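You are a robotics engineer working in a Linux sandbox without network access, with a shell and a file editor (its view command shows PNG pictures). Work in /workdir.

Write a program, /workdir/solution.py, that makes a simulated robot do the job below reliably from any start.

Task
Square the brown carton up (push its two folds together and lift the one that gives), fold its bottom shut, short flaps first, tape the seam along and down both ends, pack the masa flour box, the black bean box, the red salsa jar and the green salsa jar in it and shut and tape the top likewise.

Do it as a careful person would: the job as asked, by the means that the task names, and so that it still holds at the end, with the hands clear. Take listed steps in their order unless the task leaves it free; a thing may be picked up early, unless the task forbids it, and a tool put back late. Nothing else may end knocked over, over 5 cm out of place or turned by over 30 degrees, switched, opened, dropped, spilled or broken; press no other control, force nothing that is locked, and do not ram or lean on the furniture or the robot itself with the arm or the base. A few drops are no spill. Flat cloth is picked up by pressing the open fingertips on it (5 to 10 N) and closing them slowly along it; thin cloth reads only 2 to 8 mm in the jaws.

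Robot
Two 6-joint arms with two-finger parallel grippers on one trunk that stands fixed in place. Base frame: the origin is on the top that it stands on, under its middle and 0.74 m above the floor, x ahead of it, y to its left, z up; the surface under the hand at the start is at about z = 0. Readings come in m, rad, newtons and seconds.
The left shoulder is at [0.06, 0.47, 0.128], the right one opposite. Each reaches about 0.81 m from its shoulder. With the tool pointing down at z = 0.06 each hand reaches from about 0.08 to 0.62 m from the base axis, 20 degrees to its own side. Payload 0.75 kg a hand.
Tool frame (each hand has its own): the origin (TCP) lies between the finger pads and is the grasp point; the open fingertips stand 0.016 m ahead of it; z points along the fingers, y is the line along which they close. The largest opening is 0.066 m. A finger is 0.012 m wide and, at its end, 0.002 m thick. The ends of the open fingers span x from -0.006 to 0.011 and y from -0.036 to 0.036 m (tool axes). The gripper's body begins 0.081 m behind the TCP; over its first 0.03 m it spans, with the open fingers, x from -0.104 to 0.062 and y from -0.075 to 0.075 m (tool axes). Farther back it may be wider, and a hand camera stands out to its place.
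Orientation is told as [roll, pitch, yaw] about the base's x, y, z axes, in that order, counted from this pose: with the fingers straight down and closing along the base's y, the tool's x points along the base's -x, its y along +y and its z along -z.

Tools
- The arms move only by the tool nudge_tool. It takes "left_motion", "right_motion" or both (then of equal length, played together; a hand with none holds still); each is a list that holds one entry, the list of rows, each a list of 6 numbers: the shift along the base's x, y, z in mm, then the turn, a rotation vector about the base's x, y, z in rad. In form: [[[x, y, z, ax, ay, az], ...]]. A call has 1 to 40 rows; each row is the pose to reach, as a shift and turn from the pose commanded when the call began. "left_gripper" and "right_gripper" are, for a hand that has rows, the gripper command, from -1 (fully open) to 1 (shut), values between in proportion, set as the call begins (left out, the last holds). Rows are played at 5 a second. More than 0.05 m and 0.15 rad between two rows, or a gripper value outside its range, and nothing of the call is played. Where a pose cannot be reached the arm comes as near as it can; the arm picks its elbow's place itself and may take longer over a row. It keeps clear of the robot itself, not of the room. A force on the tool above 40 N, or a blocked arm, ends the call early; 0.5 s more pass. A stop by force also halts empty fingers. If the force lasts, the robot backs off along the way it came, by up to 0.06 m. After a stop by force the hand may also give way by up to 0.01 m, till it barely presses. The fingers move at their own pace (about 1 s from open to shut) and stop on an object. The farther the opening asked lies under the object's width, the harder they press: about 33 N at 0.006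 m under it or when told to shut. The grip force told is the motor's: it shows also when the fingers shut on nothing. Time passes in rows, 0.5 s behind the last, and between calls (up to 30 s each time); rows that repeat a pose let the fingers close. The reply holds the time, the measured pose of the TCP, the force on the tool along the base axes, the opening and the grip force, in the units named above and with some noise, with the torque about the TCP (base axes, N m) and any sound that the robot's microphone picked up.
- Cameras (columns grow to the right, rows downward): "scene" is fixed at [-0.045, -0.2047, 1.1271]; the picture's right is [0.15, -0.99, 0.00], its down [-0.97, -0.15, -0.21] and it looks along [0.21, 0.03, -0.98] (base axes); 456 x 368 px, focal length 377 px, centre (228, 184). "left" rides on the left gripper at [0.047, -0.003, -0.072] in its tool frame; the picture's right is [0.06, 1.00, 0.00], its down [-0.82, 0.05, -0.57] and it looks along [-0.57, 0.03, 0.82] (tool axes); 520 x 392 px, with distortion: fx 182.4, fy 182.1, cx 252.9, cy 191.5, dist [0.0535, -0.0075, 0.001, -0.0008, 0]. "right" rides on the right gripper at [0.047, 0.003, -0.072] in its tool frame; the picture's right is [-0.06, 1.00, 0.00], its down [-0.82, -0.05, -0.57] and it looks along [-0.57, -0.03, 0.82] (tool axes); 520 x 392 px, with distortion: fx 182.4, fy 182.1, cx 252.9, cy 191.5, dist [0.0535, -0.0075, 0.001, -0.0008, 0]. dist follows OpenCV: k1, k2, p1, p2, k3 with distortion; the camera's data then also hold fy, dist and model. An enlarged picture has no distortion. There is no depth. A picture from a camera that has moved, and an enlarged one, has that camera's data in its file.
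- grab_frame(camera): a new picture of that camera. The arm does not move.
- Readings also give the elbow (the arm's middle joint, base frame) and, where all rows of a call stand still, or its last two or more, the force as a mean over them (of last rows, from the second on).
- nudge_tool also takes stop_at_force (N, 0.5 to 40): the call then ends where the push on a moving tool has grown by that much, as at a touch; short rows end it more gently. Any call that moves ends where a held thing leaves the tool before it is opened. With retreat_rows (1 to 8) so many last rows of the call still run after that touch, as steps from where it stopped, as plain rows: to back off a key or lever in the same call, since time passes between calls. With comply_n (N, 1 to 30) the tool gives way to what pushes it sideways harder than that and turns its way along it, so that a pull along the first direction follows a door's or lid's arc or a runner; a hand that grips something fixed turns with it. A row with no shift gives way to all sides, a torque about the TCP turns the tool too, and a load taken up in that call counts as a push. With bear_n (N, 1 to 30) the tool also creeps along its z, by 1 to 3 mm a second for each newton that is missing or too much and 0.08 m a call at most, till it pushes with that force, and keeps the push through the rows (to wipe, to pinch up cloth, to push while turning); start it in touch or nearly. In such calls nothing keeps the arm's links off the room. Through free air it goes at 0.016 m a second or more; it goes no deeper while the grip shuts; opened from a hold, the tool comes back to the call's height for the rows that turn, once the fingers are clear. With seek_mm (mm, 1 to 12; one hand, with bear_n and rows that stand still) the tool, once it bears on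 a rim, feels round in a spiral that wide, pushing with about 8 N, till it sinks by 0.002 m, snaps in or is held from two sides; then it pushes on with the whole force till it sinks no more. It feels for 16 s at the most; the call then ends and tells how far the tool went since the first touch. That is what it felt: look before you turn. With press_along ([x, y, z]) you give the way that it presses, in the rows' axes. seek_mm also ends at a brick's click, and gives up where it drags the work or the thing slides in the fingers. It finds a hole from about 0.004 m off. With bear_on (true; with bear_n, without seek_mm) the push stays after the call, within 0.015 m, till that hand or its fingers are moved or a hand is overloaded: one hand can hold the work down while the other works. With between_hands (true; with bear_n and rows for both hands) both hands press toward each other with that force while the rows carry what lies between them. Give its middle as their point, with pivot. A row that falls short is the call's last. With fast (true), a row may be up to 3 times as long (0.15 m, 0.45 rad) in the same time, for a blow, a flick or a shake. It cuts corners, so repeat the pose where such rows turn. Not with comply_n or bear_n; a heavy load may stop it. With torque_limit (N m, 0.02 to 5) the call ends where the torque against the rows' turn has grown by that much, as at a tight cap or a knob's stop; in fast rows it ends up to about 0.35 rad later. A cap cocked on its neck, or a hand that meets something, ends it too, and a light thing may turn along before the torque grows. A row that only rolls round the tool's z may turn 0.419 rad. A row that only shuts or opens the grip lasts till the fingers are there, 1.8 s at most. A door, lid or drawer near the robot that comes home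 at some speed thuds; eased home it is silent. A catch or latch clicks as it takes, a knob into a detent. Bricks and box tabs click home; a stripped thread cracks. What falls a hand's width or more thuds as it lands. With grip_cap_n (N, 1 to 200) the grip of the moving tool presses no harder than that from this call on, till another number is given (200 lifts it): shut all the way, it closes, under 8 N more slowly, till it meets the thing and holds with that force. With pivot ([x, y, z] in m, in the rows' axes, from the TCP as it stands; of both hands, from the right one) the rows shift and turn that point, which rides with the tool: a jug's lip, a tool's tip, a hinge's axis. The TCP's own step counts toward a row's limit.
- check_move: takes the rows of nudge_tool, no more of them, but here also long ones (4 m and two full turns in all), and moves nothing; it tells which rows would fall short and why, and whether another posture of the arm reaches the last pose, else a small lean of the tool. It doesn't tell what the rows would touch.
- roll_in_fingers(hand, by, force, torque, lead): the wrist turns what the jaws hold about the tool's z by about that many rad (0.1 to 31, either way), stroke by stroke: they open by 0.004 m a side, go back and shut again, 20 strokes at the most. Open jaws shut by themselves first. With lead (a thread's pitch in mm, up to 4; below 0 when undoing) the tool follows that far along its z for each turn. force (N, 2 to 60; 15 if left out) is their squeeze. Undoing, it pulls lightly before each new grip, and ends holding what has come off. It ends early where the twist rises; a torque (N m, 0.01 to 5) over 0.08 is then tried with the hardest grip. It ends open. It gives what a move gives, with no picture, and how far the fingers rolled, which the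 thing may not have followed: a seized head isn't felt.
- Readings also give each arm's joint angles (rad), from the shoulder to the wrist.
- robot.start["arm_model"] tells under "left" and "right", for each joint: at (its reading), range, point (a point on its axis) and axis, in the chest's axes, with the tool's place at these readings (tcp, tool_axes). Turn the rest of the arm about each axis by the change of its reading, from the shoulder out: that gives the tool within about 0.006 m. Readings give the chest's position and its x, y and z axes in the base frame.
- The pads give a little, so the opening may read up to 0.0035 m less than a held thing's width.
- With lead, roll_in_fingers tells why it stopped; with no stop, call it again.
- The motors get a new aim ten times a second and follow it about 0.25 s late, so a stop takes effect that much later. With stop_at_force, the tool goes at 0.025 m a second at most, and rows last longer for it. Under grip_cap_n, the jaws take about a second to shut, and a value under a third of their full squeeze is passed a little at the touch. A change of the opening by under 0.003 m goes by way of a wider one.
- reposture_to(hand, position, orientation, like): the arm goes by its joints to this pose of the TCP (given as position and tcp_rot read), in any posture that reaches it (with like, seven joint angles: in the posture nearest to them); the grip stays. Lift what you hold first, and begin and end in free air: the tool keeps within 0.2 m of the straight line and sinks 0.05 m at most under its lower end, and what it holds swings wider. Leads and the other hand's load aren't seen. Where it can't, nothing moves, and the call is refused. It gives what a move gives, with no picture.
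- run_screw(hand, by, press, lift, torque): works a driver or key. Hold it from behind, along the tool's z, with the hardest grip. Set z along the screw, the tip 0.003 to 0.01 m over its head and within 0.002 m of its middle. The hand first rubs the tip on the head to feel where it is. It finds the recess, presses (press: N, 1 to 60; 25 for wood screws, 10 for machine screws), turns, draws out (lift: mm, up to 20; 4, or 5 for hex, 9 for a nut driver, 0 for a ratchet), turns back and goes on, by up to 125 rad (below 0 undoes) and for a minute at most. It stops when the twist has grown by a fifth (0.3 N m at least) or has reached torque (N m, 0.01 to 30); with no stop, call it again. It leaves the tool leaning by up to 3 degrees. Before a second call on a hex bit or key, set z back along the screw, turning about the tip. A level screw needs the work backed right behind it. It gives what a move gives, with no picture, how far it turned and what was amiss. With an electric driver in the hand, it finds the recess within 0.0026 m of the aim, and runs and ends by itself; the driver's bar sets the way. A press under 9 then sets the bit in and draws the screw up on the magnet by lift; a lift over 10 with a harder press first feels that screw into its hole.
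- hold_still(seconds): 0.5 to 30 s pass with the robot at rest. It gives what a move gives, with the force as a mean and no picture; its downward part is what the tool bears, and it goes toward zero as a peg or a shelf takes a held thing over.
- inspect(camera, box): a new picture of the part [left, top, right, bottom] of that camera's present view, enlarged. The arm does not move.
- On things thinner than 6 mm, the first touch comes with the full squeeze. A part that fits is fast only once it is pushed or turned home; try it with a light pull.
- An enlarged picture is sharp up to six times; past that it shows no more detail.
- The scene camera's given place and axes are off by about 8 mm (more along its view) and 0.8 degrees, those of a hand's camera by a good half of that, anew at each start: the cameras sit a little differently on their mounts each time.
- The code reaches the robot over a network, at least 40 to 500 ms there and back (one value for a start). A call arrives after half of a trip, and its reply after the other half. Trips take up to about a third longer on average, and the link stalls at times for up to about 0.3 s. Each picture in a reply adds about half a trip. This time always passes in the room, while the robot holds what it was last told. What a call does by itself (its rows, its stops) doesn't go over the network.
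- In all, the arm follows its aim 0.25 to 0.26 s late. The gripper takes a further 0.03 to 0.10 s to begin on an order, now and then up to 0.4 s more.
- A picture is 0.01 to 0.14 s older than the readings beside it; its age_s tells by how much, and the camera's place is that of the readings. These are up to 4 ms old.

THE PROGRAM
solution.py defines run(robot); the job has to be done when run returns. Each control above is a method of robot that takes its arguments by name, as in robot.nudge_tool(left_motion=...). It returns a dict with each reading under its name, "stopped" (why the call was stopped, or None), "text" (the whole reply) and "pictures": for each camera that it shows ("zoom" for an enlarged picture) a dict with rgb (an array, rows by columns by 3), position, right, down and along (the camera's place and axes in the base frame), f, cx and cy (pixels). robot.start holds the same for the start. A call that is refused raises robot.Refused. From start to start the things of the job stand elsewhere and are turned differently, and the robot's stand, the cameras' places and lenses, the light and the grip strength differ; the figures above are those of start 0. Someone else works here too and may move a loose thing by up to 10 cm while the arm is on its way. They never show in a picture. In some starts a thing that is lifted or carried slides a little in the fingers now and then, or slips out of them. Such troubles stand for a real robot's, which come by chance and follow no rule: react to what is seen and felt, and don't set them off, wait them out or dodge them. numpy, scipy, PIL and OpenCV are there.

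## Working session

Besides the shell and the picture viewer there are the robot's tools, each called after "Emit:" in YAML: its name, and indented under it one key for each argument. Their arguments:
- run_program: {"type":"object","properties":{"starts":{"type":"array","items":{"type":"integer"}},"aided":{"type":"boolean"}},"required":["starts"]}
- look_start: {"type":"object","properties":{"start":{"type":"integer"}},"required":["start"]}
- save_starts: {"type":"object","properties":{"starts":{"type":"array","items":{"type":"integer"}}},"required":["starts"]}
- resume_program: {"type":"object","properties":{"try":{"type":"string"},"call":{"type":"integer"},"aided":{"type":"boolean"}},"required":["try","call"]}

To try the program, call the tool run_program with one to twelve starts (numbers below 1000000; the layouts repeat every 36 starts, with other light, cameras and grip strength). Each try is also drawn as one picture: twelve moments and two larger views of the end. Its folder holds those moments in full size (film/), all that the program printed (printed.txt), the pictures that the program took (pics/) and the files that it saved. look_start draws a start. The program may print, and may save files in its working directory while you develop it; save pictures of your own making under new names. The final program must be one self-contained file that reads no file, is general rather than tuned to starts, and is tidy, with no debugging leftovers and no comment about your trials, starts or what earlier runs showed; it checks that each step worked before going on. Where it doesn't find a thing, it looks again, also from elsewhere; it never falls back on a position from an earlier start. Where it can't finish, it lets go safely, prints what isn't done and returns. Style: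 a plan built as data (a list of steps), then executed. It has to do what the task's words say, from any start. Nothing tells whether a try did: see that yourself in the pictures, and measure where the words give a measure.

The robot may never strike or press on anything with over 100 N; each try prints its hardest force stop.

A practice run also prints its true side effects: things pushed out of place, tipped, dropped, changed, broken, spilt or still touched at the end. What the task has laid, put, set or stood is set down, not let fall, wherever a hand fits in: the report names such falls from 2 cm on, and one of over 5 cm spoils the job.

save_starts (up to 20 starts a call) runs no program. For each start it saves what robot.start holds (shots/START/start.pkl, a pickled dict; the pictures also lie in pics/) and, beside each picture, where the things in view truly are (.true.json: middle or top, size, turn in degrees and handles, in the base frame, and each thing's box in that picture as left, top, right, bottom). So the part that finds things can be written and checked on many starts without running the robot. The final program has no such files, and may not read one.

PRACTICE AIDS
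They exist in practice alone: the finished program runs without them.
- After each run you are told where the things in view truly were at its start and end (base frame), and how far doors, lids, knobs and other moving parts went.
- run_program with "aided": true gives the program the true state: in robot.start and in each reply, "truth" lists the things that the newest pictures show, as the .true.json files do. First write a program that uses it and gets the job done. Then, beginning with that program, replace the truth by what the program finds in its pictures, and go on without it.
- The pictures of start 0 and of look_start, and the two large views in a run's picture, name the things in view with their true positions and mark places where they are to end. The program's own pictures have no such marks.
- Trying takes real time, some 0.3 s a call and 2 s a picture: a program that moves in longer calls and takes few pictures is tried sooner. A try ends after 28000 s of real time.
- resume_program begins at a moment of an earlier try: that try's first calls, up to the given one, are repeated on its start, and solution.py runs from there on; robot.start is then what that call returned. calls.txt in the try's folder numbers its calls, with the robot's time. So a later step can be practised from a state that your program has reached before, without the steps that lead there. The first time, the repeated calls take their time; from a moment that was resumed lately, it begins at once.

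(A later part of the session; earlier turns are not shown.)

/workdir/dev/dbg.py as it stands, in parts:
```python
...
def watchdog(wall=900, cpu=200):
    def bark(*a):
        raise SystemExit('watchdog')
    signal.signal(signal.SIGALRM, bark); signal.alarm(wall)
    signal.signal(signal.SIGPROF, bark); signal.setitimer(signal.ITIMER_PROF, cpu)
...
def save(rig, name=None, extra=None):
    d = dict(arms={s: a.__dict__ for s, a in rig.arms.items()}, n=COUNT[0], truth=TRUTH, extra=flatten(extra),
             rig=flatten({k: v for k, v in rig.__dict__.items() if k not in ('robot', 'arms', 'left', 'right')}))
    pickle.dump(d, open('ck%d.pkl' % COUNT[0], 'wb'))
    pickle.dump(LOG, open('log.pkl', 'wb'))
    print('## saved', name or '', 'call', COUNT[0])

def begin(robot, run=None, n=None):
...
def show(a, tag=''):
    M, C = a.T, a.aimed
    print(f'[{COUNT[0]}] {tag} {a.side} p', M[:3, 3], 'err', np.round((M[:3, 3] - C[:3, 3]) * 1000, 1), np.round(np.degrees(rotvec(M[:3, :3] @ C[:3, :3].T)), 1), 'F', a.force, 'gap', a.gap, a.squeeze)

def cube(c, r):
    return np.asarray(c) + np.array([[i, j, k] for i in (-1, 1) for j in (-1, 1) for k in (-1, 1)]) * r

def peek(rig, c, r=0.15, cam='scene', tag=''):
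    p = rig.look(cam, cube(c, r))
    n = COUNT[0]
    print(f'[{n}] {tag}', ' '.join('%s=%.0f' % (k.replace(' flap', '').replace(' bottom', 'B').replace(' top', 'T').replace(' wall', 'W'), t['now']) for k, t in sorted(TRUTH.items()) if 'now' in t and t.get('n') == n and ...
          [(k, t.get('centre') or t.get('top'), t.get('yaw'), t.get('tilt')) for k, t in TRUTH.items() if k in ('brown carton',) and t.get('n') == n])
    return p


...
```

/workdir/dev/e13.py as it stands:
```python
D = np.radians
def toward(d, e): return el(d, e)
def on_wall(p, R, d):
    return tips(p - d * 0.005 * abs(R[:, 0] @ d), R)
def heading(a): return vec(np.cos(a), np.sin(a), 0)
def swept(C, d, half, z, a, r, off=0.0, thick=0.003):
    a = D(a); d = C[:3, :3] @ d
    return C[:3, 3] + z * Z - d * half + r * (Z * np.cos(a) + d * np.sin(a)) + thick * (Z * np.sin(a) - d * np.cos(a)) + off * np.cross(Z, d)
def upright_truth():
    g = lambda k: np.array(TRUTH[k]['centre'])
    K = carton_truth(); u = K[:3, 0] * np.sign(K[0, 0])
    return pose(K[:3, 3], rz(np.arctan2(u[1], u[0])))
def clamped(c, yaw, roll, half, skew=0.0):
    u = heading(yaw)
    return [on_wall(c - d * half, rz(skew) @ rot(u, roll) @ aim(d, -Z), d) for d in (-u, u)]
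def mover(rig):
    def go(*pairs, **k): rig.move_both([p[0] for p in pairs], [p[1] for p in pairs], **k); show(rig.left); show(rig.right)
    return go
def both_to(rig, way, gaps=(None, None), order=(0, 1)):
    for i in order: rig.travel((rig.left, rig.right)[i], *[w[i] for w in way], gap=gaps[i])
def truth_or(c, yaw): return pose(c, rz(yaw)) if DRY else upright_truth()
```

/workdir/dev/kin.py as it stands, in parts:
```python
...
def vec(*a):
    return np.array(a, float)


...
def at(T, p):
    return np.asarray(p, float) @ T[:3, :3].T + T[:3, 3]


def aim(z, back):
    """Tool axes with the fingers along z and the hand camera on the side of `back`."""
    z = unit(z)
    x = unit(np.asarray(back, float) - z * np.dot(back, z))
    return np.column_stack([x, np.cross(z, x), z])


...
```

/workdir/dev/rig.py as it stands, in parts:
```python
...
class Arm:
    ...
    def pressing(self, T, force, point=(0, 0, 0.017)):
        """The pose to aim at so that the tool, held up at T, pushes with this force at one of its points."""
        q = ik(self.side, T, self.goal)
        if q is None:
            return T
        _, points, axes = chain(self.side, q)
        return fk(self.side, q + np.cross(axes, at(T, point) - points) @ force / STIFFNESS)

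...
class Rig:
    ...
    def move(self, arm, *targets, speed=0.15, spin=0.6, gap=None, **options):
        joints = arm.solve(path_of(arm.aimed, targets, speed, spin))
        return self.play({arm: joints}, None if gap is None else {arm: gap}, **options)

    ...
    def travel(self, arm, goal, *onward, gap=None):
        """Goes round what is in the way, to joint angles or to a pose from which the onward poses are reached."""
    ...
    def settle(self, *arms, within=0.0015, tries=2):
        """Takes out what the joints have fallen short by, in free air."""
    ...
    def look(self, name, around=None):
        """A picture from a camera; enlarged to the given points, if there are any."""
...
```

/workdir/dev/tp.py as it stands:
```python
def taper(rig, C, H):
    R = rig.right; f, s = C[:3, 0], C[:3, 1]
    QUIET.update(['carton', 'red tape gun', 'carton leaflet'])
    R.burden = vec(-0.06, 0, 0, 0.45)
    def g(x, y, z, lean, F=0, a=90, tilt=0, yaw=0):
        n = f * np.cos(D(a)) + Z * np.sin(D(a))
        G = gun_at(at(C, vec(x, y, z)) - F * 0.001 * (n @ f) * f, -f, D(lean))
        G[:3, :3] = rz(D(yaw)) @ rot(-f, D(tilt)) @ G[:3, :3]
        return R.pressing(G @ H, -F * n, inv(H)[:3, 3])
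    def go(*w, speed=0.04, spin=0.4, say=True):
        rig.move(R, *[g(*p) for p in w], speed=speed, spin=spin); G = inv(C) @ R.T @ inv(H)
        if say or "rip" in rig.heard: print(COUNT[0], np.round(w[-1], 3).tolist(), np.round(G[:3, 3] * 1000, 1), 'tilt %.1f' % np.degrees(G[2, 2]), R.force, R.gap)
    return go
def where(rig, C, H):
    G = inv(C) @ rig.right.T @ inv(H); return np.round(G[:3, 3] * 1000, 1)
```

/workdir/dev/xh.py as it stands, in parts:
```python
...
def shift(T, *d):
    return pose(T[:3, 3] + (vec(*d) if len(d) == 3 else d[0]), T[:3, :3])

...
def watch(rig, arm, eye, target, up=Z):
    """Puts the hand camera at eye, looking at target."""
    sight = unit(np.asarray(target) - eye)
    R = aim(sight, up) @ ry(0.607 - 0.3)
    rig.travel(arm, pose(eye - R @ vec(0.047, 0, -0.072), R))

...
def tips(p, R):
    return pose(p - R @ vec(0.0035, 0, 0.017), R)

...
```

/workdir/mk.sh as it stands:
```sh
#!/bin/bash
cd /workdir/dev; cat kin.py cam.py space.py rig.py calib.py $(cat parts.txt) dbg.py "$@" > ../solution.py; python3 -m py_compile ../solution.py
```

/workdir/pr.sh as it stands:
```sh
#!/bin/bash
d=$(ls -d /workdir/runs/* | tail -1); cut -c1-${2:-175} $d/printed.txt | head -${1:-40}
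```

Emit:
resume_program:
  try: "051_start0"
  call: 230
  aided: true

```text
start 0: the program ran to its end; ended at 541 s after 52 calls; force stops 0; side effects: kit gun is still touched; picture: runs/053_start0/film.png
truly, at the start (base frame, m): masa flour box middle [0.235, 0.176, 0.038], turned 149.0 degrees; brown carton inside top [0.012, -0.191, 0.079], turned -89.0 degrees; black bean box middle [0.312, -0.132, 0.033], turned 86.0 degrees; red salsa jar middle [0.41, 0.084, 0.036], turned 130.0 degrees; green salsa jar middle [0.223, -0.033, 0.036], turned 179.0 degrees; red tape gun middle [0.328, -0.435, 0.029], turned -87.0 degrees; brown carton back top flap middle [0.147, -0.339, 0.011], turned to 0.0 degrees (shut 90.0, open 0.0); brown carton back wall middle [0.058, -0.34, 0.011], turned to 178.0 degrees (shut 90.0, open 0.0); brown carton front top flap middle [0.145, -0.189, 0.002], turned to 0.0 degrees (shut 90.0, open 0.0); brown carton left top flap middle [0.141, -0.159, 0.008], turned to 0.0 degrees (shut 90.0, open 0.0); brown carton back bottom flap middle [-0.031, -0.341, 0.011], turned to 0.0 degrees (shut 90.0, open 0.0); carton leaflet middle [0.603, -0.216, 0.133], turned -76.0 degrees; brown carton left wall middle [0.056, -0.16, 0.008], turned to 2.0 degrees (shut 90.0, open 0.0)
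truly, at the end (base frame, m): brown carton middle [0.223, 0.076, 0.127], turned -164.0 degrees; masa flour box middle [0.387, 0.669, 0.038], turned 178.0 degrees; brown carton inside top [0.245, 0.003, 0.171], turned -164.0 degrees; black bean box middle [0.423, 0.371, 0.033], turned -179.0 degrees; red salsa jar middle [0.423, 0.58, 0.036], turned -166.0 degrees; green salsa jar middle [0.437, 0.475, 0.036], turned -109.0 degrees; red tape gun middle [0.324, -0.114, 0.367], turned -91.0 degrees; brown carton front bottom flap middle [0.234, 0.04, 0.177], turned to 89.9 degrees (shut 90.0, open 0.0); brown carton right bottom flap middle [0.179, -0.017, 0.173], turned to 89.7 degrees (shut 90.0, open 0.0); brown carton back bottom flap middle [0.256, -0.034, 0.177], turned to 90.0 degrees (shut 90.0, open 0.0); brown carton right wall middle [0.142, -0.028, 0.127], turned to 89.9 degrees (shut 90.0, open 0.0); brown carton left bottom flap middle [0.311, 0.022, 0.173], turned to 89.7 degrees (shut 90.0, open 0.0); brown carton back wall middle [0.266, -0.071, 0.127], turned to 90.1 degrees (shut 90.0, open 0.0); brown carton left wall middle [0.347, 0.033, 0.127], turned to 89.9 degrees (shut 90.0, open 0.0); brown carton right top flap middle [0.142, -0.027, 0.042], turned to 0.1 degrees (shut 90.0, open 0.0); brown carton back top flap middle [0.266, -0.071, 0.038], turned to 0.3 degrees (shut 90.0, open 0.0)
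truly, parts that move: brown carton back top flap turns from 90 (shut) to 0 (open) degrees: 0 at the start, 0 to 0.8 on the way, 0.3 at the end; brown carton back wall turns from 90 (shut) to 0 (open) degrees: 178 at the start, 90 to 178 on the way, 90.1 at the end; brown carton front top flap turns from 90 (shut) to 0 (open) degrees: 0 at the start, 0 to 0 on the way, 0 at the end; brown carton left top flap turns from 90 (shut) to 0 (open) degrees: 0 at the start, 0 to 0 on the way, 0 at the end; brown carton back bottom flap turns from 90 (shut) to 0 (open) degrees: 0 at the start, 0 to 90.3 on the way, 90 at the end; brown carton left wall turns from 90 (shut) to 0 (open) degrees: 2 at the start, 2 to 89.9 on the way, 89.9 at the end; brown carton right bottom flap turns from 90 (shut) to 0 (open) degrees: 89.4 at the start, 89.4 to 90 on the way, 89.7 at the end; brown carton front bottom flap turns from 90 (shut) to 0 (open) degrees: 85.3 at the start, 85.3 to 90.3 on the way, 89.9 at the end
   !! 233 ['heard: snap']
[234]  backB=90 backW=90 frontB=90 leftB=90 leftW=90 rightB=90 rightW=90 [('brown carton', [0.223, 0.076, 0.127], -164.0, 90)]
   !! 236 ['heard: rip']
236 [-0.096, 0.0, 0.066, 0.0, 5.0, 90.0, 6.0] [-96.8   2.3  67. ] tilt 5.6 [1.4 2.7 6.2] 0.0218
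   !! 237 ['heard: snap']
   !! 239 ['heard: rip']
239 [-0.079, 0.0, 0.066, 0.0, 5.0, 90.0, -8.0] [-77.6   0.1  68. ] tilt -8.1 [1.7 1.8 6.9] 0.0218
   !! 240 ['heard: snap']
   !! 249 ['heard: rip']
249 [-0.061, 0.02, 0.066, 0.0, 5.0, 90.0, -2.0] [-59.7  18.4  65.3] tilt -1.8 [-1.4  0.3  3.9] 0.0218
   !! 250 ['heard: snap']
   !! 267 ['heard: rip']
267 [-0.044, -0.004, 0.066, 0.0, 5.0, 90.0, -2.0] [-41.4  -4.9  65.2] tilt -1.6 [3.2 2.8 4.8] 0.0218
   !! 268 ['heard: snap']
   !! 274 ['heard: rip']
274 [-0.026, 0.0, 0.066, 0.0, 1.0, 90.0, -2.0] [-25.7  -0.7  65. ] tilt -1.9 [ 0.2 -1.1  0.6] 0.0218
   !! 275 ['heard: snap']
   !! 280 ['heard: rip']
280 [-0.009, 0.0, 0.066, 0.0, 5.0, 90.0, -2.0, -20.0] [-7.7  0.2 65.4] tilt -1.7 [2.  1.5 4.9] 0.0218
   !! 281 ['heard: snap']
[282]  backB=90 backW=90 frontB=90 leftB=90 leftW=90 rightB=90 rightW=90 [('brown carton', [0.223, 0.076, 0.127], -164.0, 90)]
```

```bash
cd /workdir; ./mont.py last '*zoom*' 3 520 -2:
```

```text
/workdir/runs/053_start0 2
```

View /workdir/tmp/m.png

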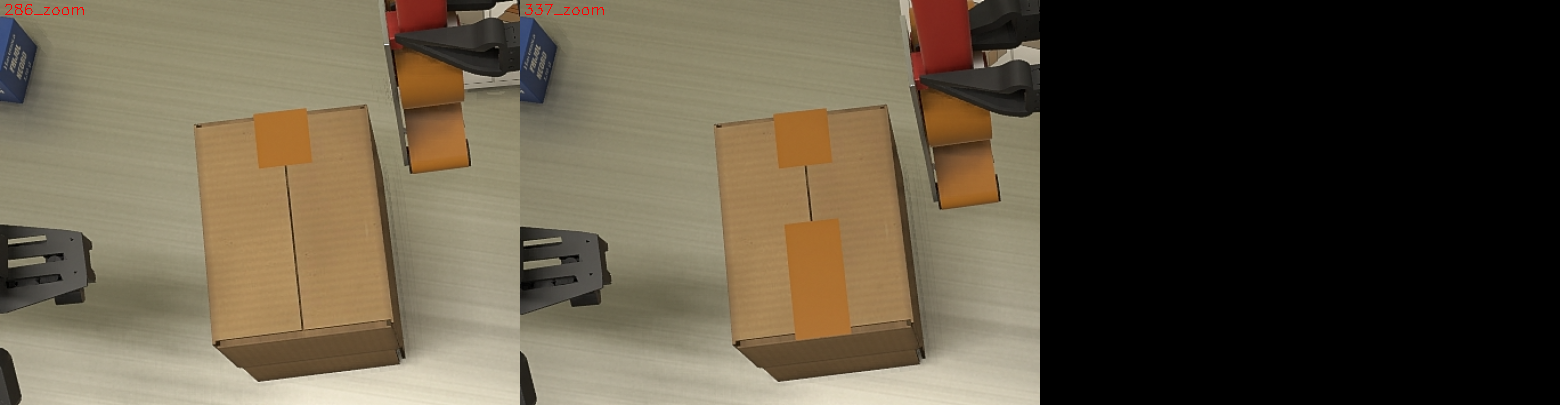

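```bash
cd /workdir; cat runs/051_start0/printed.txt | cut -c1-170; echo; cat runs/050_start0/printed.txt | cut -c1-150 | head -70
```

```text
[208]  left p [ 0.1863 -0.0162  0.1932] err [ 1.4 -1.9 20.4] [-2.6 -1.   0. ] F [-1.4  7.6 13. ] gap 0.0647 0.0
[209]  backB=90 backW=90 frontB=90 leftB=90 leftW=90 rightB=90 rightW=90 [('brown carton', [0.223, 0.076, 0.126], -164.0, 90)]
210 [0.135, 0.002, -0.015, -15.0] [132.2   1.8 -19.2] tilt 0.4 [ 2.5  2.2 -0.2] 0.0218
224 [0.098, 0.002, 0.075, -5.0] [98.7  1.3 77.5] tilt 0.1 [14.8 11.5  0.6] 0.0218
   !! 225 ['heard: rip']
225 [0.098, 0.002, 0.066, -5.0, 6.0] [101.5   1.4  65.9] tilt 0.2 [3.2 1.3 5.3] 0.0218
226 [0.08, 0.002, 0.066, -5.0, 6.0] [82.4 -0.5 66. ] tilt 0.3 [11.9  9.6  2.6] 0.0218
227 [0.06, 0.002, 0.066, -5.0, 6.0] [62.6  0.  66. ] tilt 0.3 [10.6  9.4  2.2] 0.0218
   !! 228 ['heard: rip']
228 [0.04, 0.002, 0.066, -5.0, 6.0] [42.7 -0.1 66.3] tilt 0.1 [10.3  9.1  1.6] 0.0218
229 [0.022, 0.002, 0.066, -5.0, 6.0] [24.6 -0.1 66. ] tilt 0.2 [9.8 8.9 1.9] 0.0218
[230]  backB=90 backW=90 frontB=90 leftB=90 rightB=90 rightW=90 [('brown carton', [0.223, 0.076, 0.126], -164.0, 90)]
## saved  call 230
[233]  backB=90 backW=90 frontB=90 leftB=90 rightB=90 rightW=90 [('brown carton', [0.223, 0.076, 0.127], -164.0, 90)]
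   !! 234 ['heard: rip, rip, rip']
234 [-0.098, 0.002, 0.067, 30.0, 5.0] [-98.1  -0.5  62.8] tilt 0.6 [ 4.   7.7 -0.4] 0.0218
[235]  backB=90 backW=90 frontB=90 leftB=90 leftW=90 rightB=90 rightW=90 [('brown carton', [0.223, 0.076, 0.127], -164.0, 90)]
## saved  call 235
[237]  left p [0.2972 0.016  0.1939] err [ 2.  -1.9 16.5] [-2.  -1.   0.2] F [-1.3  4.  12. ] gap 0.0656 0.0
238 [-0.127, 0.002, 0.045, 55.0] [-126.8    1.7   46.3] tilt -0.1 [1.6 0.2 0.7] 0.0218
   !! 242 ['heard: snap, rip']
242 [-0.12, 0.002, 0.027, 55.0, 3.0, 180.0] [-117.7    3.1   28.3] tilt -0.5 [-3.1 -1.1  1.1] 0.0219
   !! 243 ['heard: rip']
243 [-0.12, 0.002, 0.021, 55.0, 3.0, 180.0] [-116.9    2.3   22.3] tilt -0.4 [-2.5  0.1  0.8] 0.0218
   !! 245 ['heard: rip']
245 [-0.12, 0.002, 0.009, 55.0, 3.0, 180.0] [-116.3    1.1   10.6] tilt -0.4 [-1.7 -0.8  1.3] 0.022
[250]  backB=90 backT=2 backW=90 frontB=90 leftB=90 rightB=90 rightW=90 [('brown carton', [0.224, 0.075, 0.126], -164.0, 90)]
251 [-0.135, 0.002, -0.015, 55.0] [-135.2    2.   -13.8] tilt -0.0 [ 2.1  9.3 -6.2] 0.022
252 [-0.145, 0.002, -0.015, 30.0] [-146.6    2.2  -12.4] tilt -0.4 [-1.6 -2.  -9.1] 0.022
253 [-0.16, 0.002, -0.015, 15.0] [-161.4    1.5  -14.9] tilt 0.0 [-3.1 -6.8 -6.5] 0.022
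   !! 254 ['heard: snap']
254 [-0.16, -0.098, 0.05, 15.0] [-159.2  -98.5   51.1] tilt -0.1 [ -1.2   1.7 -10.2] 0.022
[257]  backB=90 backW=90 frontB=90 leftB=90 leftW=90 rightB=90 rightW=90 [('brown carton', [0.223, 0.075, 0.127], -164.0, 90)]
[258]  backB=90 backW=90 frontB=90 leftB=90 leftW=90 rightB=90 rightW=90 [('brown carton', [0.223, 0.075, 0.127], -164.0, 90)]
## saved  call 258

230 [0.022, -0.013, 0.085, -5.0] [ 22.6 -15.1  86.8] tilt 0.2 [ 2.8  2.3 -7.1] 0.0218
   !! 235 ['heard: rip']
235 [0.096, 0.015, 0.066, -5.0, 5.0] [95.6 15.1 65.7] tilt -0.2 [2.7 3.1 5.9] 0.0218
[236]  backB=90 backW=90 frontB=90 leftB=90 leftW=90 rightB=90 rightW=90 [('brown carton', [0.223, 0.077, 0.126], -164.0, 90)]
  gun: roller [0.331  0.0457 0.1916] grip at [-0.1767  0.0374 -0.0057] alpha 88.0 pitch -0.8 gap 0.0218
0.096 [(21.1, 65.9), (18.5, 66.0), (15.1, 65.7)]
   !! 254 ['heard: rip']
254 [0.079, -0.009, 0.066, -5.0, 5.0] [79.3 -9.2 66.5] tilt 0.1 [2.5 1.5 4.5] 0.0218
[255]  backB=89 backW=90 frontB=90 leftB=90 leftW=90 rightB=90 rightW=90 [('brown carton', [0.223, 0.077, 0.126], -164.0, 90)]
  gun: roller [0.3213 0.0167 0.1924] grip at [-0.1768  0.0385 -0.0058] alpha 88.2 pitch -1.1 gap 0.0218
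0.079 [(-35.0, 65.9), (-31.2, 66.4), (-28.0, 66.2), (-23.9, 66.0), (-22.1, 65.9), (-19.5, 65.5), (-16.2, 65.6), (-12.4, 65.7), (-9.2, 66.5)]
0.061 [(23.1, 65.8), (16.8, 66.6), (14.6, 67.3), (12.6, 67.1), (9.6, 67.1), (6.0, 67.5), (2.1, 67.9), (0.2, 67.9), (-3.3, 67.4), (-5.7, 67.8), (-9.0, 
0.044 [(-31.9, 66.4), (-30.4, 66.2), (-27.1, 66.2), (-24.9, 66.4), (-21.3, 66.1), (-17.5, 66.3), (-14.7, 66.2), (-10.7, 65.7), (-7.9, 65.9), (-6.1, 66
## saved  call 326
```

```bash
cd /workdir/dev; cat > e29.py <<'EOF'
def run(robot):
    watchdog(800)
    rig, (C, H) = begin(robot, 51, 230)
    L, R = rig.left, rig.right; f, s = C[:3, 0], C[:3, 1]; spot = C[:3, 3]
    go = taper(rig, C, H); z = 0.066
    T = L.aimed
    rig.move(L, shift(T, 0.03 * Z), speed=0.05)
    rig.move(L, shift(L.aimed, 0.03 * Z + 0.01 * s), shift(L.aimed, 0.07 * Z + 0.2 * s))
    def snap(x): go((x, 0, 0.085, 0), (x, -0.13, 0.1, 0), speed=0.12, say=False)
    snap(0.022)
    Y = lambda x: 0.0065 - 0.022 * x
    go((0.044, Y(0.044), z + 0.015, 0), speed=0.12, say=False)
    for x in np.arange(0.044, -0.03, -0.006):
        go((x, Y(x), z, 0, 5))
    watch(rig, L, at(C, vec(0.0, 0.19, 0.12)), at(C, vec(0.0, 0, 0.06)))
    rig.look('left', cube(at(C, vec(0, 0, 0.06)), 0.06))
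    for x in (-0.044, -0.061, -0.079, -0.096):
        go((x + 0.008, Y(x), z + 0.006, 15), (x, Y(x), z + 0.005, 15), (x, Y(x), z, 15, 5))
    rig.look('left', cube(at(C, vec(-0.05, 0, 0.06)), 0.06))
    way = [tips(at(C, vec(0.05, 0, 0.054 + h)), aim(-Z, -f)) for h in (0.05, 0.01, -0.001)]; way[-1] = L.pressing(way[-1], -14 * Z)
    rig.boxes['carton'] = (C, vec(0.108, 0.078, 0.055))
    rig.travel(L, *way); rig.move(L, *way[1:], speed=0.05); show(L)
    y = Y(-0.11)
    go((-0.1, y, 0.075, 35), (-0.126, y, 0.072, 50), (-0.127, y, 0.048, 55))
    for z in np.arange(0.048, -0.016, -0.004):
        go((-0.12, y, z, 55, 3, 180))
    go((-0.135, y, -0.015, 55)); go((-0.145, y, -0.015, 30)); go((-0.16, y, -0.015, 15));  go((-0.16, y - 0.12, 0.05, 15))
    rig.move(L, way[0])
    rig.boxes['carton'] = (C, vec(0.125, 0.095, 0.07))
    peek(rig, at(C, vec(-0.1, 0, 0.03)), 0.05)
    peek(rig, spot + 0.05 * Z, 0.13)
EOF
../mk.sh xh.py e13.py e19.py tp.py e29.py; ../dry.py | grep -v '^[0-9]' | tail
```

```text
 
dry run OK, calls 284
```

Emit:
resume_program:
  try: "051_start0"
  call: 230
  aided: true

```text
start 0: the program ran to its end; ended at 554 s after 54 calls; force stops 0; side effects: kit gun is still touched; picture: runs/054_start0/film.png
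truly, at the start (base frame, m): masa flour box middle [0.235, 0.176, 0.038], turned 149.0 degrees; brown carton inside top [0.012, -0.191, 0.079], turned -89.0 degrees; black bean box middle [0.312, -0.132, 0.033], turned 86.0 degrees; red salsa jar middle [0.41, 0.084, 0.036], turned 130.0 degrees; green salsa jar middle [0.223, -0.033, 0.036], turned 179.0 degrees; red tape gun middle [0.328, -0.435, 0.029], turned -87.0 degrees; brown carton back top flap middle [0.147, -0.339, 0.011], turned to 0.0 degrees (shut 90.0, open 0.0); brown carton back wall middle [0.058, -0.34, 0.011], turned to 178.0 degrees (shut 90.0, open 0.0); brown carton front top flap middle [0.145, -0.189, 0.002], turned to 0.0 degrees (shut 90.0, open 0.0); brown carton left top flap middle [0.141, -0.159, 0.008], turned to 0.0 degrees (shut 90.0, open 0.0); brown carton back bottom flap middle [-0.031, -0.341, 0.011], turned to 0.0 degrees (shut 90.0, open 0.0); carton leaflet middle [0.603, -0.216, 0.133], turned -76.0 degrees; brown carton left wall middle [0.056, -0.16, 0.008], turned to 2.0 degrees (shut 90.0, open 0.0)
truly, at the end (base frame, m): brown carton middle [0.223, 0.075, 0.127], turned -163.0 degrees; brown carton inside top [0.245, 0.002, 0.171], turned -163.0 degrees; black bean box middle [0.423, 0.371, 0.033], turned -179.0 degrees; red salsa jar middle [0.423, 0.58, 0.036], turned -166.0 degrees; green salsa jar middle [0.437, 0.475, 0.036], turned -109.0 degrees; red tape gun middle [0.137, -0.151, 0.327], turned 10.0 degrees; brown carton left bottom flap middle [0.311, 0.021, 0.173], turned to 89.7 degrees (shut 90.0, open 0.0); brown carton front bottom flap middle [0.234, 0.039, 0.177], turned to 90.0 degrees (shut 90.0, open 0.0); brown carton back bottom flap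 middle [0.256, -0.035, 0.177], turned to 90.0 degrees (shut 90.0, open 0.0); brown carton right bottom flap middle [0.179, -0.018, 0.173], turned to 89.7 degrees (shut 90.0, open 0.0); brown carton back wall middle [0.267, -0.072, 0.127], turned to 90.1 degrees (shut 90.0, open 0.0); brown carton right wall middle [0.143, -0.029, 0.127], turned to 89.9 degrees (shut 90.0, open 0.0); brown carton back top flap middle [0.267, -0.071, 0.038], turned to 1.1 degrees (shut 90.0, open 0.0); brown carton right top flap middle [0.143, -0.028, 0.042], turned to 0.1 degrees (shut 90.0, open 0.0); carton leaflet middle [0.603, -0.216, 0.133], turned -76.0 degrees
truly, parts that move: brown carton back top flap turns from 90 (shut) to 0 (open) degrees: 0 at the start, 0 to 1.7 on the way, 1.1 at the end; brown carton back wall turns from 90 (shut) to 0 (open) degrees: 178 at the start, 90.1 to 178 on the way, 90.1 at the end; brown carton front top flap turns from 90 (shut) to 0 (open) degrees: 0 at the start, 0 to 0 on the way, 0 at the end; brown carton left top flap turns from 90 (shut) to 0 (open) degrees: 0 at the start, 0 to 0 on the way, 0 at the end; brown carton back bottom flap turns from 90 (shut) to 0 (open) degrees: 0 at the start, 0 to 90.3 on the way, 90 at the end; brown carton left wall turns from 90 (shut) to 0 (open) degrees: 2 at the start, 2 to 2 on the way, 2 at the end; brown carton right bottom flap turns from 90 (shut) to 0 (open) degrees: 90 at the start, 89.7 to 90 on the way, 89.7 at the end; brown carton front bottom flap turns from 90 (shut) to 0 (open) degrees: 90.3 at the start, 89.9 to 90.3 on the way, 90 at the end
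] err [ 1.  -1.6 16.4] [-2.1 -1.1  0.2] F [ 3.8 -5.6 18.4] gap 0.0652 0.1
261 [-0.127, 0.009, 0.048, 55.0] [-127.     9.2   49.1] tilt -0.1 [ 1.8 -0.1  0.8] 0.0218
262 [-0.12, 0.009, 0.048, 55.0, 3.0, 180.0] [-119.    12.    49.5] tilt -0.6 [-4.7 -8.  -5.5] 0.0219
   !! 263 ['heard: rip']
263 [-0.12, 0.009, 0.044, 55.0, 3.0, 180.0] [-117.    12.5   51.9] tilt -1.3 [-2.7 -1.7  3.8] 0.0219
   !! 264 ['heard: rip']
264 [-0.12, 0.009, 0.04, 55.0, 3.0, 180.0] [-118.3   11.6   43.1] tilt -0.7 [-2.8 -0.7  0.9] 0.0219
265 [-0.12, 0.009, 0.036, 55.0, 3.0, 180.0] [-118.1    9.9   37.7] tilt -0.5 [-4.3  0.   2.4] 0.0219
266 [-0.12, 0.009, 0.032, 55.0, 3.0, 180.0] [-118.1   10.1   33.7] tilt -0.5 [-2.1 -0.9  2. ] 0.0219
   !! 267 ['heard: rip']
267 [-0.12, 0.009, 0.028, 55.0, 3.0, 180.0] [-116.8   10.    29.7] tilt -0.5 [-2.6  0.2  1. ] 0.0221
268 [-0.12, 0.009, 0.024, 55.0, 3.0, 180.0] [-116.7    9.7   25.9] tilt -0.5 [-3.6  0.1  2. ] 0.0218
269 [-0.12, 0.009, 0.02, 55.0, 3.0, 180.0] [-116.6    9.1   21. ] tilt -0.4 [-2.6 -1.2  0.7] 0.0221
270 [-0.12, 0.009, 0.016, 55.0, 3.0, 180.0] [-116.6    9.1   17.6] tilt -0.4 [-2.2 -0.3  1.7] 0.0221
271 [-0.12, 0.009, 0.012, 55.0, 3.0, 180.0] [-116.4    9.6   13.5] tilt -0.3 [-4.3 -1.2  1.2] 0.0221
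   !! 272 ['heard: rip']
272 [-0.12, 0.009, 0.008, 55.0, 3.0, 180.0] [-116.2    9.7    9.2] tilt -0.6 [-1.2 -0.2  1.8] 0.0221
273 [-0.12, 0.009, 0.004, 55.0, 3.0, 180.0] [-116.3    8.9    4.7] tilt -0.5 [-1.9 -0.4  1.9] 0.0221
274 [-0.12, 0.009, -0.0, 55.0, 3.0, 180.0] [-116.2    9.     1.3] tilt -0.5 [-1.9 -0.7  2.6] 0.0221
275 [-0.12, 0.009, -0.004, 55.0, 3.0, 180.0] [-115.7    9.4   -3.1] tilt -0.4 [-2.1 -0.7  1.1] 0.0221
276 [-0.12, 0.009, -0.008, 55.0, 3.0, 180.0] [-115.8   10.4   -6.6] tilt -0.6 [-1.9  0.   2.3] 0.0221
277 [-0.12, 0.009, -0.012, 55.0, 3.0, 180.0] [-115.7    9.9  -11.1] tilt -0.5 [-2.  -0.1  1.8] 0.0221
278 [-0.135, 0.009, -0.015, 55.0] [-134.8    8.   -14.4] tilt 0.0 [ 1.5  8.  -4.5] 0.0221
279 [-0.145, 0.009, -0.015, 30.0] [-146.9    9.4  -13. ] tilt -0.4 [-2.6 -3.2 -8.1] 0.0221
280 [-0.16, 0.009, -0.015, 15.0] [-161.7    8.6  -14.6] tilt 0.1 [-3.3 -8.  -5.2] 0.0221
   !! 281 ['heard: snap']
281 [-0.16, -0.111, 0.05, 15.0] [-159.9 -111.4   50.8] tilt 0.0 [-0.6  2.9 -9.9] 0.0221
[283]  backB=90 backW=90 frontB=90 leftB=90 rightB=90 rightW=90 [('brown carton', [0.223, 0.075, 0.127], -163.0, 90)]
[284]  backB=90 backW=90 frontB=90 leftB=90 rightB=90 rightW=90 [('brown carton', [0.223, 0.075, 0.127], -163.0, 90)]
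```

```bash
cd /workdir; ./pr.sh 30 | cut -c1-120; ./mont.py last '*zoom*' 2 700 -4:
```

```text
   !! 233 ['heard: snap']
   !! 235 ['heard: rip']
235 [0.044, 0.006, 0.066, 0.0, 5.0] [43.3  8.5 65.7] tilt -0.3 [3.2 2.  5.4] 0.0218
236 [0.038, 0.006, 0.066, 0.0, 5.0] [38.8  4.6 65.8] tilt 0.1 [9.7 9.1 1.9] 0.0218
237 [0.032, 0.006, 0.066, 0.0, 5.0] [34.4  3.7 65.7] tilt 0.3 [9.6 8.7 1.1] 0.0218
238 [0.026, 0.006, 0.066, 0.0, 5.0] [28.1  3.6 65.8] tilt 0.4 [9.2 9.5 2.4] 0.0218
239 [0.02, 0.006, 0.066, 0.0, 5.0] [22.5  3.3 65.9] tilt 0.4 [9.  8.4 1. ] 0.0218
240 [0.014, 0.006, 0.066, 0.0, 5.0] [15.7  4.1 65.8] tilt 0.4 [8.8 8.9 1.1] 0.0218
241 [0.008, 0.006, 0.066, 0.0, 5.0] [10.9  3.5 65.6] tilt 0.5 [8.6 8.7 1.1] 0.0218
242 [0.002, 0.006, 0.066, 0.0, 5.0] [ 4.6  4.1 65.8] tilt 0.4 [8.7 7.9 0.4] 0.0218
243 [-0.004, 0.007, 0.066, 0.0, 5.0] [-1.1  3.8 65.7] tilt 0.4 [8.  8.3 0.5] 0.0218
244 [-0.01, 0.007, 0.066, 0.0, 5.0] [-8.3  4.2 66. ] tilt 0.4 [8.2 8.  1.8] 0.0218
245 [-0.016, 0.007, 0.066, 0.0, 5.0] [-14.4   4.5  65.8] tilt 0.4 [7.  9.  0.9] 0.0218
246 [-0.022, 0.007, 0.066, 0.0, 5.0] [-19.7   4.4  65.9] tilt 0.4 [7.9 8.1 0.3] 0.0218
247 [-0.028, 0.007, 0.066, 0.0, 5.0] [-25.3   4.3  65.7] tilt 0.4 [7.7 7.6 0.2] 0.0218
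   !! 252 ['heard: snap, rip']
252 [-0.044, 0.007, 0.066, 15.0, 5.0] [-43.6   7.5  64.6] tilt 0.1 [0.8 1.1 3.2] 0.0218
   !! 253 ['heard: rip']
253 [-0.061, 0.008, 0.066, 15.0, 5.0] [-60.6   8.1  64.8] tilt 0.2 [0.7 0.4 2.4] 0.0218
   !! 254 ['heard: rip']
254 [-0.079, 0.008, 0.066, 15.0, 5.0] [-78.2   8.   64.6] tilt 0.2 [0.6 1.1 2.4] 0.0218
   !! 255 ['heard: rip']
255 [-0.096, 0.009, 0.066, 15.0, 5.0] [-94.5   7.8  64.7] tilt 0.3 [1.1 1.  3.4] 0.0218
[260]  left p [0.2962 0.0163 0.1938] err [ 1.  -1.6 16.4] [-2.1 -1.1  0.2] F [ 3.8 -5.6 18.4] gap 0.0652 0.1
261 [-0.127, 0.009, 0.048, 55.0] [-127.     9.2   49.1] tilt -0.1 [ 1.8 -0.1  0.8] 0.0218
262 [-0.12, 0.009, 0.048, 55.0, 3.0, 180.0] [-119.    12.    49.5] tilt -0.6 [-4.7 -8.  -5.5] 0.0219
   !! 263 ['heard: rip']
263 [-0.12, 0.009, 0.044, 55.0, 3.0, 180.0] [-117.    12.5   51.9] tilt -1.3 [-2.7 -1.7  3.8] 0.0219
   !! 264 ['heard: rip']
264 [-0.12, 0.009, 0.04, 55.0, 3.0, 180.0] [-118.3   11.6   43.1] tilt -0.7 [-2.8 -0.7  0.9] 0.0219
/workdir/runs/054_start0 4
```

View /workdir/tmp/m.png

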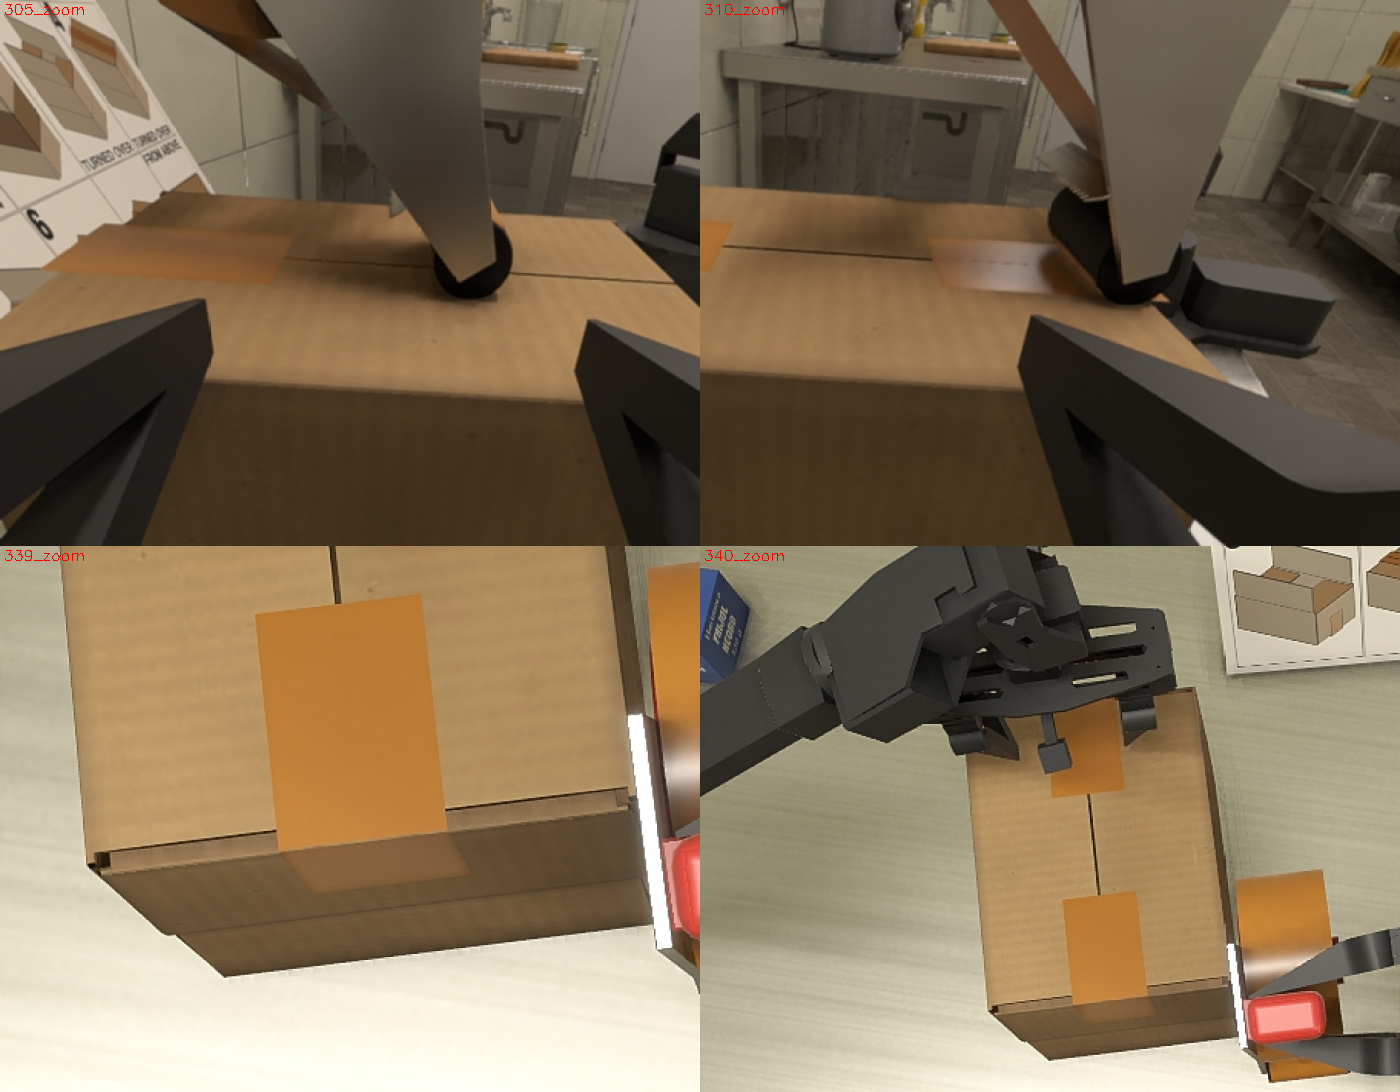

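```bash
cd /workdir/dev; cat > e30.py <<'EOF'
def run(robot):
    watchdog(800)
    rig, (C, H) = begin(robot, 37, 207)
    L, R = rig.left, rig.right; f, s = C[:3, 0], C[:3, 1]; spot = C[:3, 3]
    go = taper(rig, C, H)
    rig.boxes['carton'] = (C, vec(0.108, 0.078, 0.055))
    T = shift(L.aimed, 0.015 * Z); rig.move(L, L.pressing(T, -17 * Z), speed=0.05); show(L)
    Yc = lambda x: 0.0065 - 0.022 * x
    last = [None]
    def hop(x, z, lean, a, F):
        n = vec(np.cos(D(a)), np.sin(D(a))) * 0.006
        for dy, more in ((0, 0), (-0.007, 1), (0.007, 1)):
            y = Yc(x) + dy
            up = (x + n[0], y, z + n[1], lean)
            go(*([last[0]] if last[0] else []), up, (x, y, z, lean, F + more, a), speed=0.06); last[0] = up
            if 'rip' in rig.heard: return
    go((0.14, 0.004, 0.07, -5), (0.135, 0.004, 0.003, -15), speed=0.1); rig.settle(R)
    for z in (0.003, 0.016, 0.028, 0.041): hop(0.12, z, -15, 0, 4)
    go(last[0], (0.126, 0.004, 0.058, -10), (0.12, 0.004, 0.075, -5), (0.098, 0.004, 0.073, -5)); last[0] = None
    xs = 0.09625 - 0.0175 * np.arange(12)
    for x in xs[:5]: hop(x, 0.066, -5, 90, 5)
    peek(rig, spot + 0.05 * Z, 0.17)
    save(rig, extra=(C, H))
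    rig.move(L, shift(T, 0.008 * Z), speed=0.05)
    rig.move(L, shift(L.aimed, 0.03 * Z + 0.01 * s), shift(L.aimed, 0.07 * Z + 0.18 * s))
    for x in xs[5:]: hop(x, 0.066, np.interp(x, (-0.1, 0.02), (30, -5)), 90, 5)
    way = [tips(at(C, vec(0.05, 0, 0.054 + h)), aim(-Z, -f)) for h in (0.05, 0.01, -0.001)]; way[-1] = L.pressing(way[-1], -14 * Z)
    rig.travel(L, *way); rig.move(L, *way[1:], speed=0.05); show(L)
    y = Yc(-0.11)
    go(last[0], (-0.1, y, 0.075, 35), (-0.126, y, 0.072, 50), (-0.127, y, 0.045, 55)); last[0] = None
    for z in (0.041, 0.028, 0.016, 0.003): hop(-0.12, z, 55, 180, 4)
    go((-0.135, y, 0, 55), (-0.145, y, 0, 30), (-0.16, y, 0, 15));  go((-0.16, y - 0.12, 0.05, 15))
    rig.move(L, way[0])
    rig.boxes['carton'] = (C, vec(0.125, 0.095, 0.07))
    watch(rig, L, at(C, vec(0.26, 0.16, 0.10)), at(C, vec(0.1, 0, 0.03))); peek(rig, at(C, vec(0.09, 0, 0.03)), 0.08, 'left')
    peek(rig, spot + 0.05 * Z, 0.13)
    save(rig, extra=(C, H))
EOF
../mk.sh xh.py e13.py e19.py tp.py e30.py; ../dry.py | grep -v '^[0-9]' | tail
```

```text
   ~~ 267 right {'pole': 4}
   ~~ 268 right {'pole': 4}
   ~~ 270 right {'pole': 4}
   ~~ 271 right {'pole': 4}
   ~~ 273 right {'pole': 4}
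   ~~ 274 right {'pole': 4}
   ~~ 276 right {'pole': 4} 
dry run OK, calls 282
```

Emit:
resume_program:
  try: "037_start0"
  call: 207
  aided: true

```text
start 0: the program ran to its end; ended at 532 s after 45 calls; force stops 0; side effects: kit gun is still touched; picture: runs/055_start0/film.png
truly, at the start (base frame, m): masa flour box middle [0.235, 0.176, 0.038], turned 149.0 degrees; brown carton inside top [0.012, -0.191, 0.079], turned -89.0 degrees; black bean box middle [0.312, -0.132, 0.033], turned 86.0 degrees; red salsa jar middle [0.41, 0.084, 0.036], turned 130.0 degrees; green salsa jar middle [0.223, -0.033, 0.036], turned 179.0 degrees; red tape gun middle [0.328, -0.435, 0.029], turned -87.0 degrees; brown carton back top flap middle [0.147, -0.339, 0.011], turned to 0.0 degrees (shut 90.0, open 0.0); brown carton back wall middle [0.058, -0.34, 0.011], turned to 178.0 degrees (shut 90.0, open 0.0); brown carton front top flap middle [0.145, -0.189, 0.002], turned to 0.0 degrees (shut 90.0, open 0.0); brown carton left top flap middle [0.141, -0.159, 0.008], turned to 0.0 degrees (shut 90.0, open 0.0); brown carton back bottom flap middle [-0.031, -0.341, 0.011], turned to 0.0 degrees (shut 90.0, open 0.0); carton leaflet middle [0.603, -0.216, 0.133], turned -76.0 degrees; brown carton left wall middle [0.056, -0.16, 0.008], turned to 2.0 degrees (shut 90.0, open 0.0)
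truly, at the end (base frame, m): brown carton middle [0.223, 0.076, 0.127], turned -164.0 degrees; brown carton inside top [0.245, 0.002, 0.171], turned -164.0 degrees; black bean box middle [0.423, 0.371, 0.033], turned -179.0 degrees; red salsa jar middle [0.423, 0.58, 0.036], turned -166.0 degrees; green salsa jar middle [0.437, 0.475, 0.036], turned -109.0 degrees; red tape gun middle [0.137, -0.15, 0.326], turned 9.0 degrees; brown carton left wall middle [0.348, 0.032, 0.127], turned to 89.9 degrees (shut 90.0, open 0.0); brown carton left bottom flap middle [0.311, 0.021, 0.173], turned to 90.0 degrees (shut 90.0, open 0.0); brown carton front bottom flap middle [0.234, 0.039, 0.177], turned to 90.3 degrees (shut 90.0, open 0.0); brown carton right bottom flap middle [0.179, -0.018, 0.173], turned to 90.0 degrees (shut 90.0, open 0.0); brown carton back bottom flap middle [0.256, -0.035, 0.177], turned to 90.3 degrees (shut 90.0, open 0.0); brown carton right wall middle [0.143, -0.029, 0.127], turned to 89.9 degrees (shut 90.0, open 0.0); brown carton back wall middle [0.267, -0.072, 0.127], turned to 90.1 degrees (shut 90.0, open 0.0); brown carton back top flap middle [0.267, -0.071, 0.038], turned to 1.0 degrees (shut 90.0, open 0.0); brown carton right top flap middle [0.143, -0.028, 0.042], turned to 0.1 degrees (shut 90.0, open 0.0); carton leaflet middle [0.603, -0.216, 0.133], turned -76.0 degrees
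truly, parts that move: brown carton back top flap turns from 90 (shut) to 0 (open) degrees: 0 at the start, 0 to 1.5 on the way, 1 at the end; brown carton back wall turns from 90 (shut) to 0 (open) degrees: 178 at the start, 90 to 178 on the way, 90.1 at the end; brown carton front top flap turns from 90 (shut) to 0 (open) degrees: 0 at the start, 0 to 1.1 on the way, 1.1 at the end; brown carton left top flap turns from 90 (shut) to 0 (open) degrees: 0 at the start, 0 to 0.2 on the way, 0.2 at the end; brown carton back bottom flap turns from 90 (shut) to 0 (open) degrees: 0 at the start, 0 to 90.3 on the way, 90.3 at the end; brown carton left wall turns from 90 (shut) to 0 (open) degrees: 2 at the start, 2 to 90 on the way, 89.9 at the end; brown carton right bottom flap turns from 90 (shut) to 0 (open) degrees: 89.4 at the start, 89.4 to 90 on the way, 90 at the end; brown carton front bottom flap turns from 90 (shut) to 0 (open) degrees: 85.3 at the start, 85.3 to 90.3 on the way, 90.3 at the end
1.719, 5.0, 90.0] [12.   7.2 66.1] tilt 0.0 [2.5 3.4 6.2] 0.0215
   !! 229 ['heard: rip']
229 [-0.009, 0.007, 0.066, 3.385, 5.0, 90.0] [-5.2  6.6 65.9] tilt 0.1 [1.9 0.4 4.4] 0.0215
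   !! 230 ['heard: rip']
230 [-0.026, 0.007, 0.066, 8.49, 5.0, 90.0] [-23.4   8.2  65.5] tilt -0.0 [-0.3  0.8  2.2] 0.0215
   !! 231 ['heard: rip']
231 [-0.044, 0.007, 0.066, 13.594, 5.0, 90.0] [-41.3   7.7  65.6] tilt 0.1 [1.6 1.  4.3] 0.0215
   !! 232 ['heard: rip']
232 [-0.061, 0.008, 0.066, 18.698, 5.0, 90.0] [-58.5   8.7  64.9] tilt 0.3 [1.8 1.9 4.7] 0.0215
233 [-0.079, 0.008, 0.066, 23.802, 5.0, 90.0] [-79.6   9.9  65. ] tilt 0.2 [-0.4 -0.1  0.9] 0.0215
   !! 234 ['heard: rip']
234 [-0.079, 0.001, 0.066, 23.802, 6.0, 90.0] [-77.5   1.8  65. ] tilt 0.2 [-1.5 -0.3  2.1] 0.0215
235 [-0.096, 0.009, 0.066, 28.906, 5.0, 90.0] [-95.8  10.2  64.8] tilt 0.3 [-0.5  0.8  2.5] 0.0215
   !! 236 ['heard: rip']
236 [-0.096, 0.002, 0.066, 28.906, 6.0, 90.0] [-96.7   3.1  64.5] tilt 0.1 [-1.1  0.2  4.3] 0.0215
[238]  left p [0.2961 0.0157 0.1936] err [ 0.9 -2.2 16.2] [-2.1 -1.1  0.2] F [ 4.4 -8.  19.4] gap 0.0655 0.0
239 [-0.127, 0.009, 0.045, 55.0] [-127.2   12.    49.2] tilt -0.5 [1.1 1.1 1.5] 0.0215
   !! 240 ['heard: rip']
240 [-0.12, 0.009, 0.041, 55.0, 4.0, 180.0] [-118.1   13.7   44.8] tilt -0.7 [-5.4 -9.1 -5. ] 0.0219
   !! 241 ['heard: rip']
241 [-0.12, 0.009, 0.028, 55.0, 4.0, 180.0] [-116.6   14.1   31.3] tilt -0.7 [-5.9 -8.8 -6. ] 0.0219
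242 [-0.12, 0.009, 0.016, 55.0, 4.0, 180.0] [-116.5   14.    19. ] tilt -0.7 [-6.  -9.4 -4.9] 0.0219
243 [-0.12, 0.002, 0.016, 55.0, 5.0, 180.0] [-115.3    8.3   21.3] tilt -1.1 [-7.3 -8.  -3.3] 0.022
   ~~ 244 right {'pole': 4}
244 [-0.12, 0.016, 0.016, 55.0, 5.0, 180.0] [-114.7   19.    18.6] tilt -0.6 [-4.8 -8.9 -5.2] 0.0221
   ~~ 245 right {'pole': 4}
245 [-0.12, 0.009, 0.003, 55.0, 4.0, 180.0] [-114.4   13.4    7.1] tilt -0.7 [-5.6 -7.7 -4.5] 0.0221
   !! 246 ['heard: rip']
246 [-0.12, 0.002, 0.003, 55.0, 5.0, 180.0] [-114.2    7.3    7.9] tilt -1.1 [-6.3 -8.6 -4.7] 0.0221
247 [-0.16, 0.009, 0.0, 15.0] [-159.1   10.9    3. ] tilt -0.0 [-4.1 -7.5 -7.4] 0.0224
   !! 248 ['heard: snap']
248 [-0.16, -0.111, 0.05, 15.0] [-159.3 -111.1   51.6] tilt 0.1 [ 1.5  4.9 -4.9] 0.0222
[251]  backB=90 backW=90 frontB=90 leftB=90 leftW=90 rightB=90 rightW=90 [('brown carton', [0.223, 0.076, 0.127], -164.0, 90)]
[252]  backB=90 backW=90 frontB=90 leftB=90 leftW=90 rightB=90 rightW=90 [('brown carton', [0.223, 0.076, 0.127], -164.0, 90)]
## saved  call 252
```

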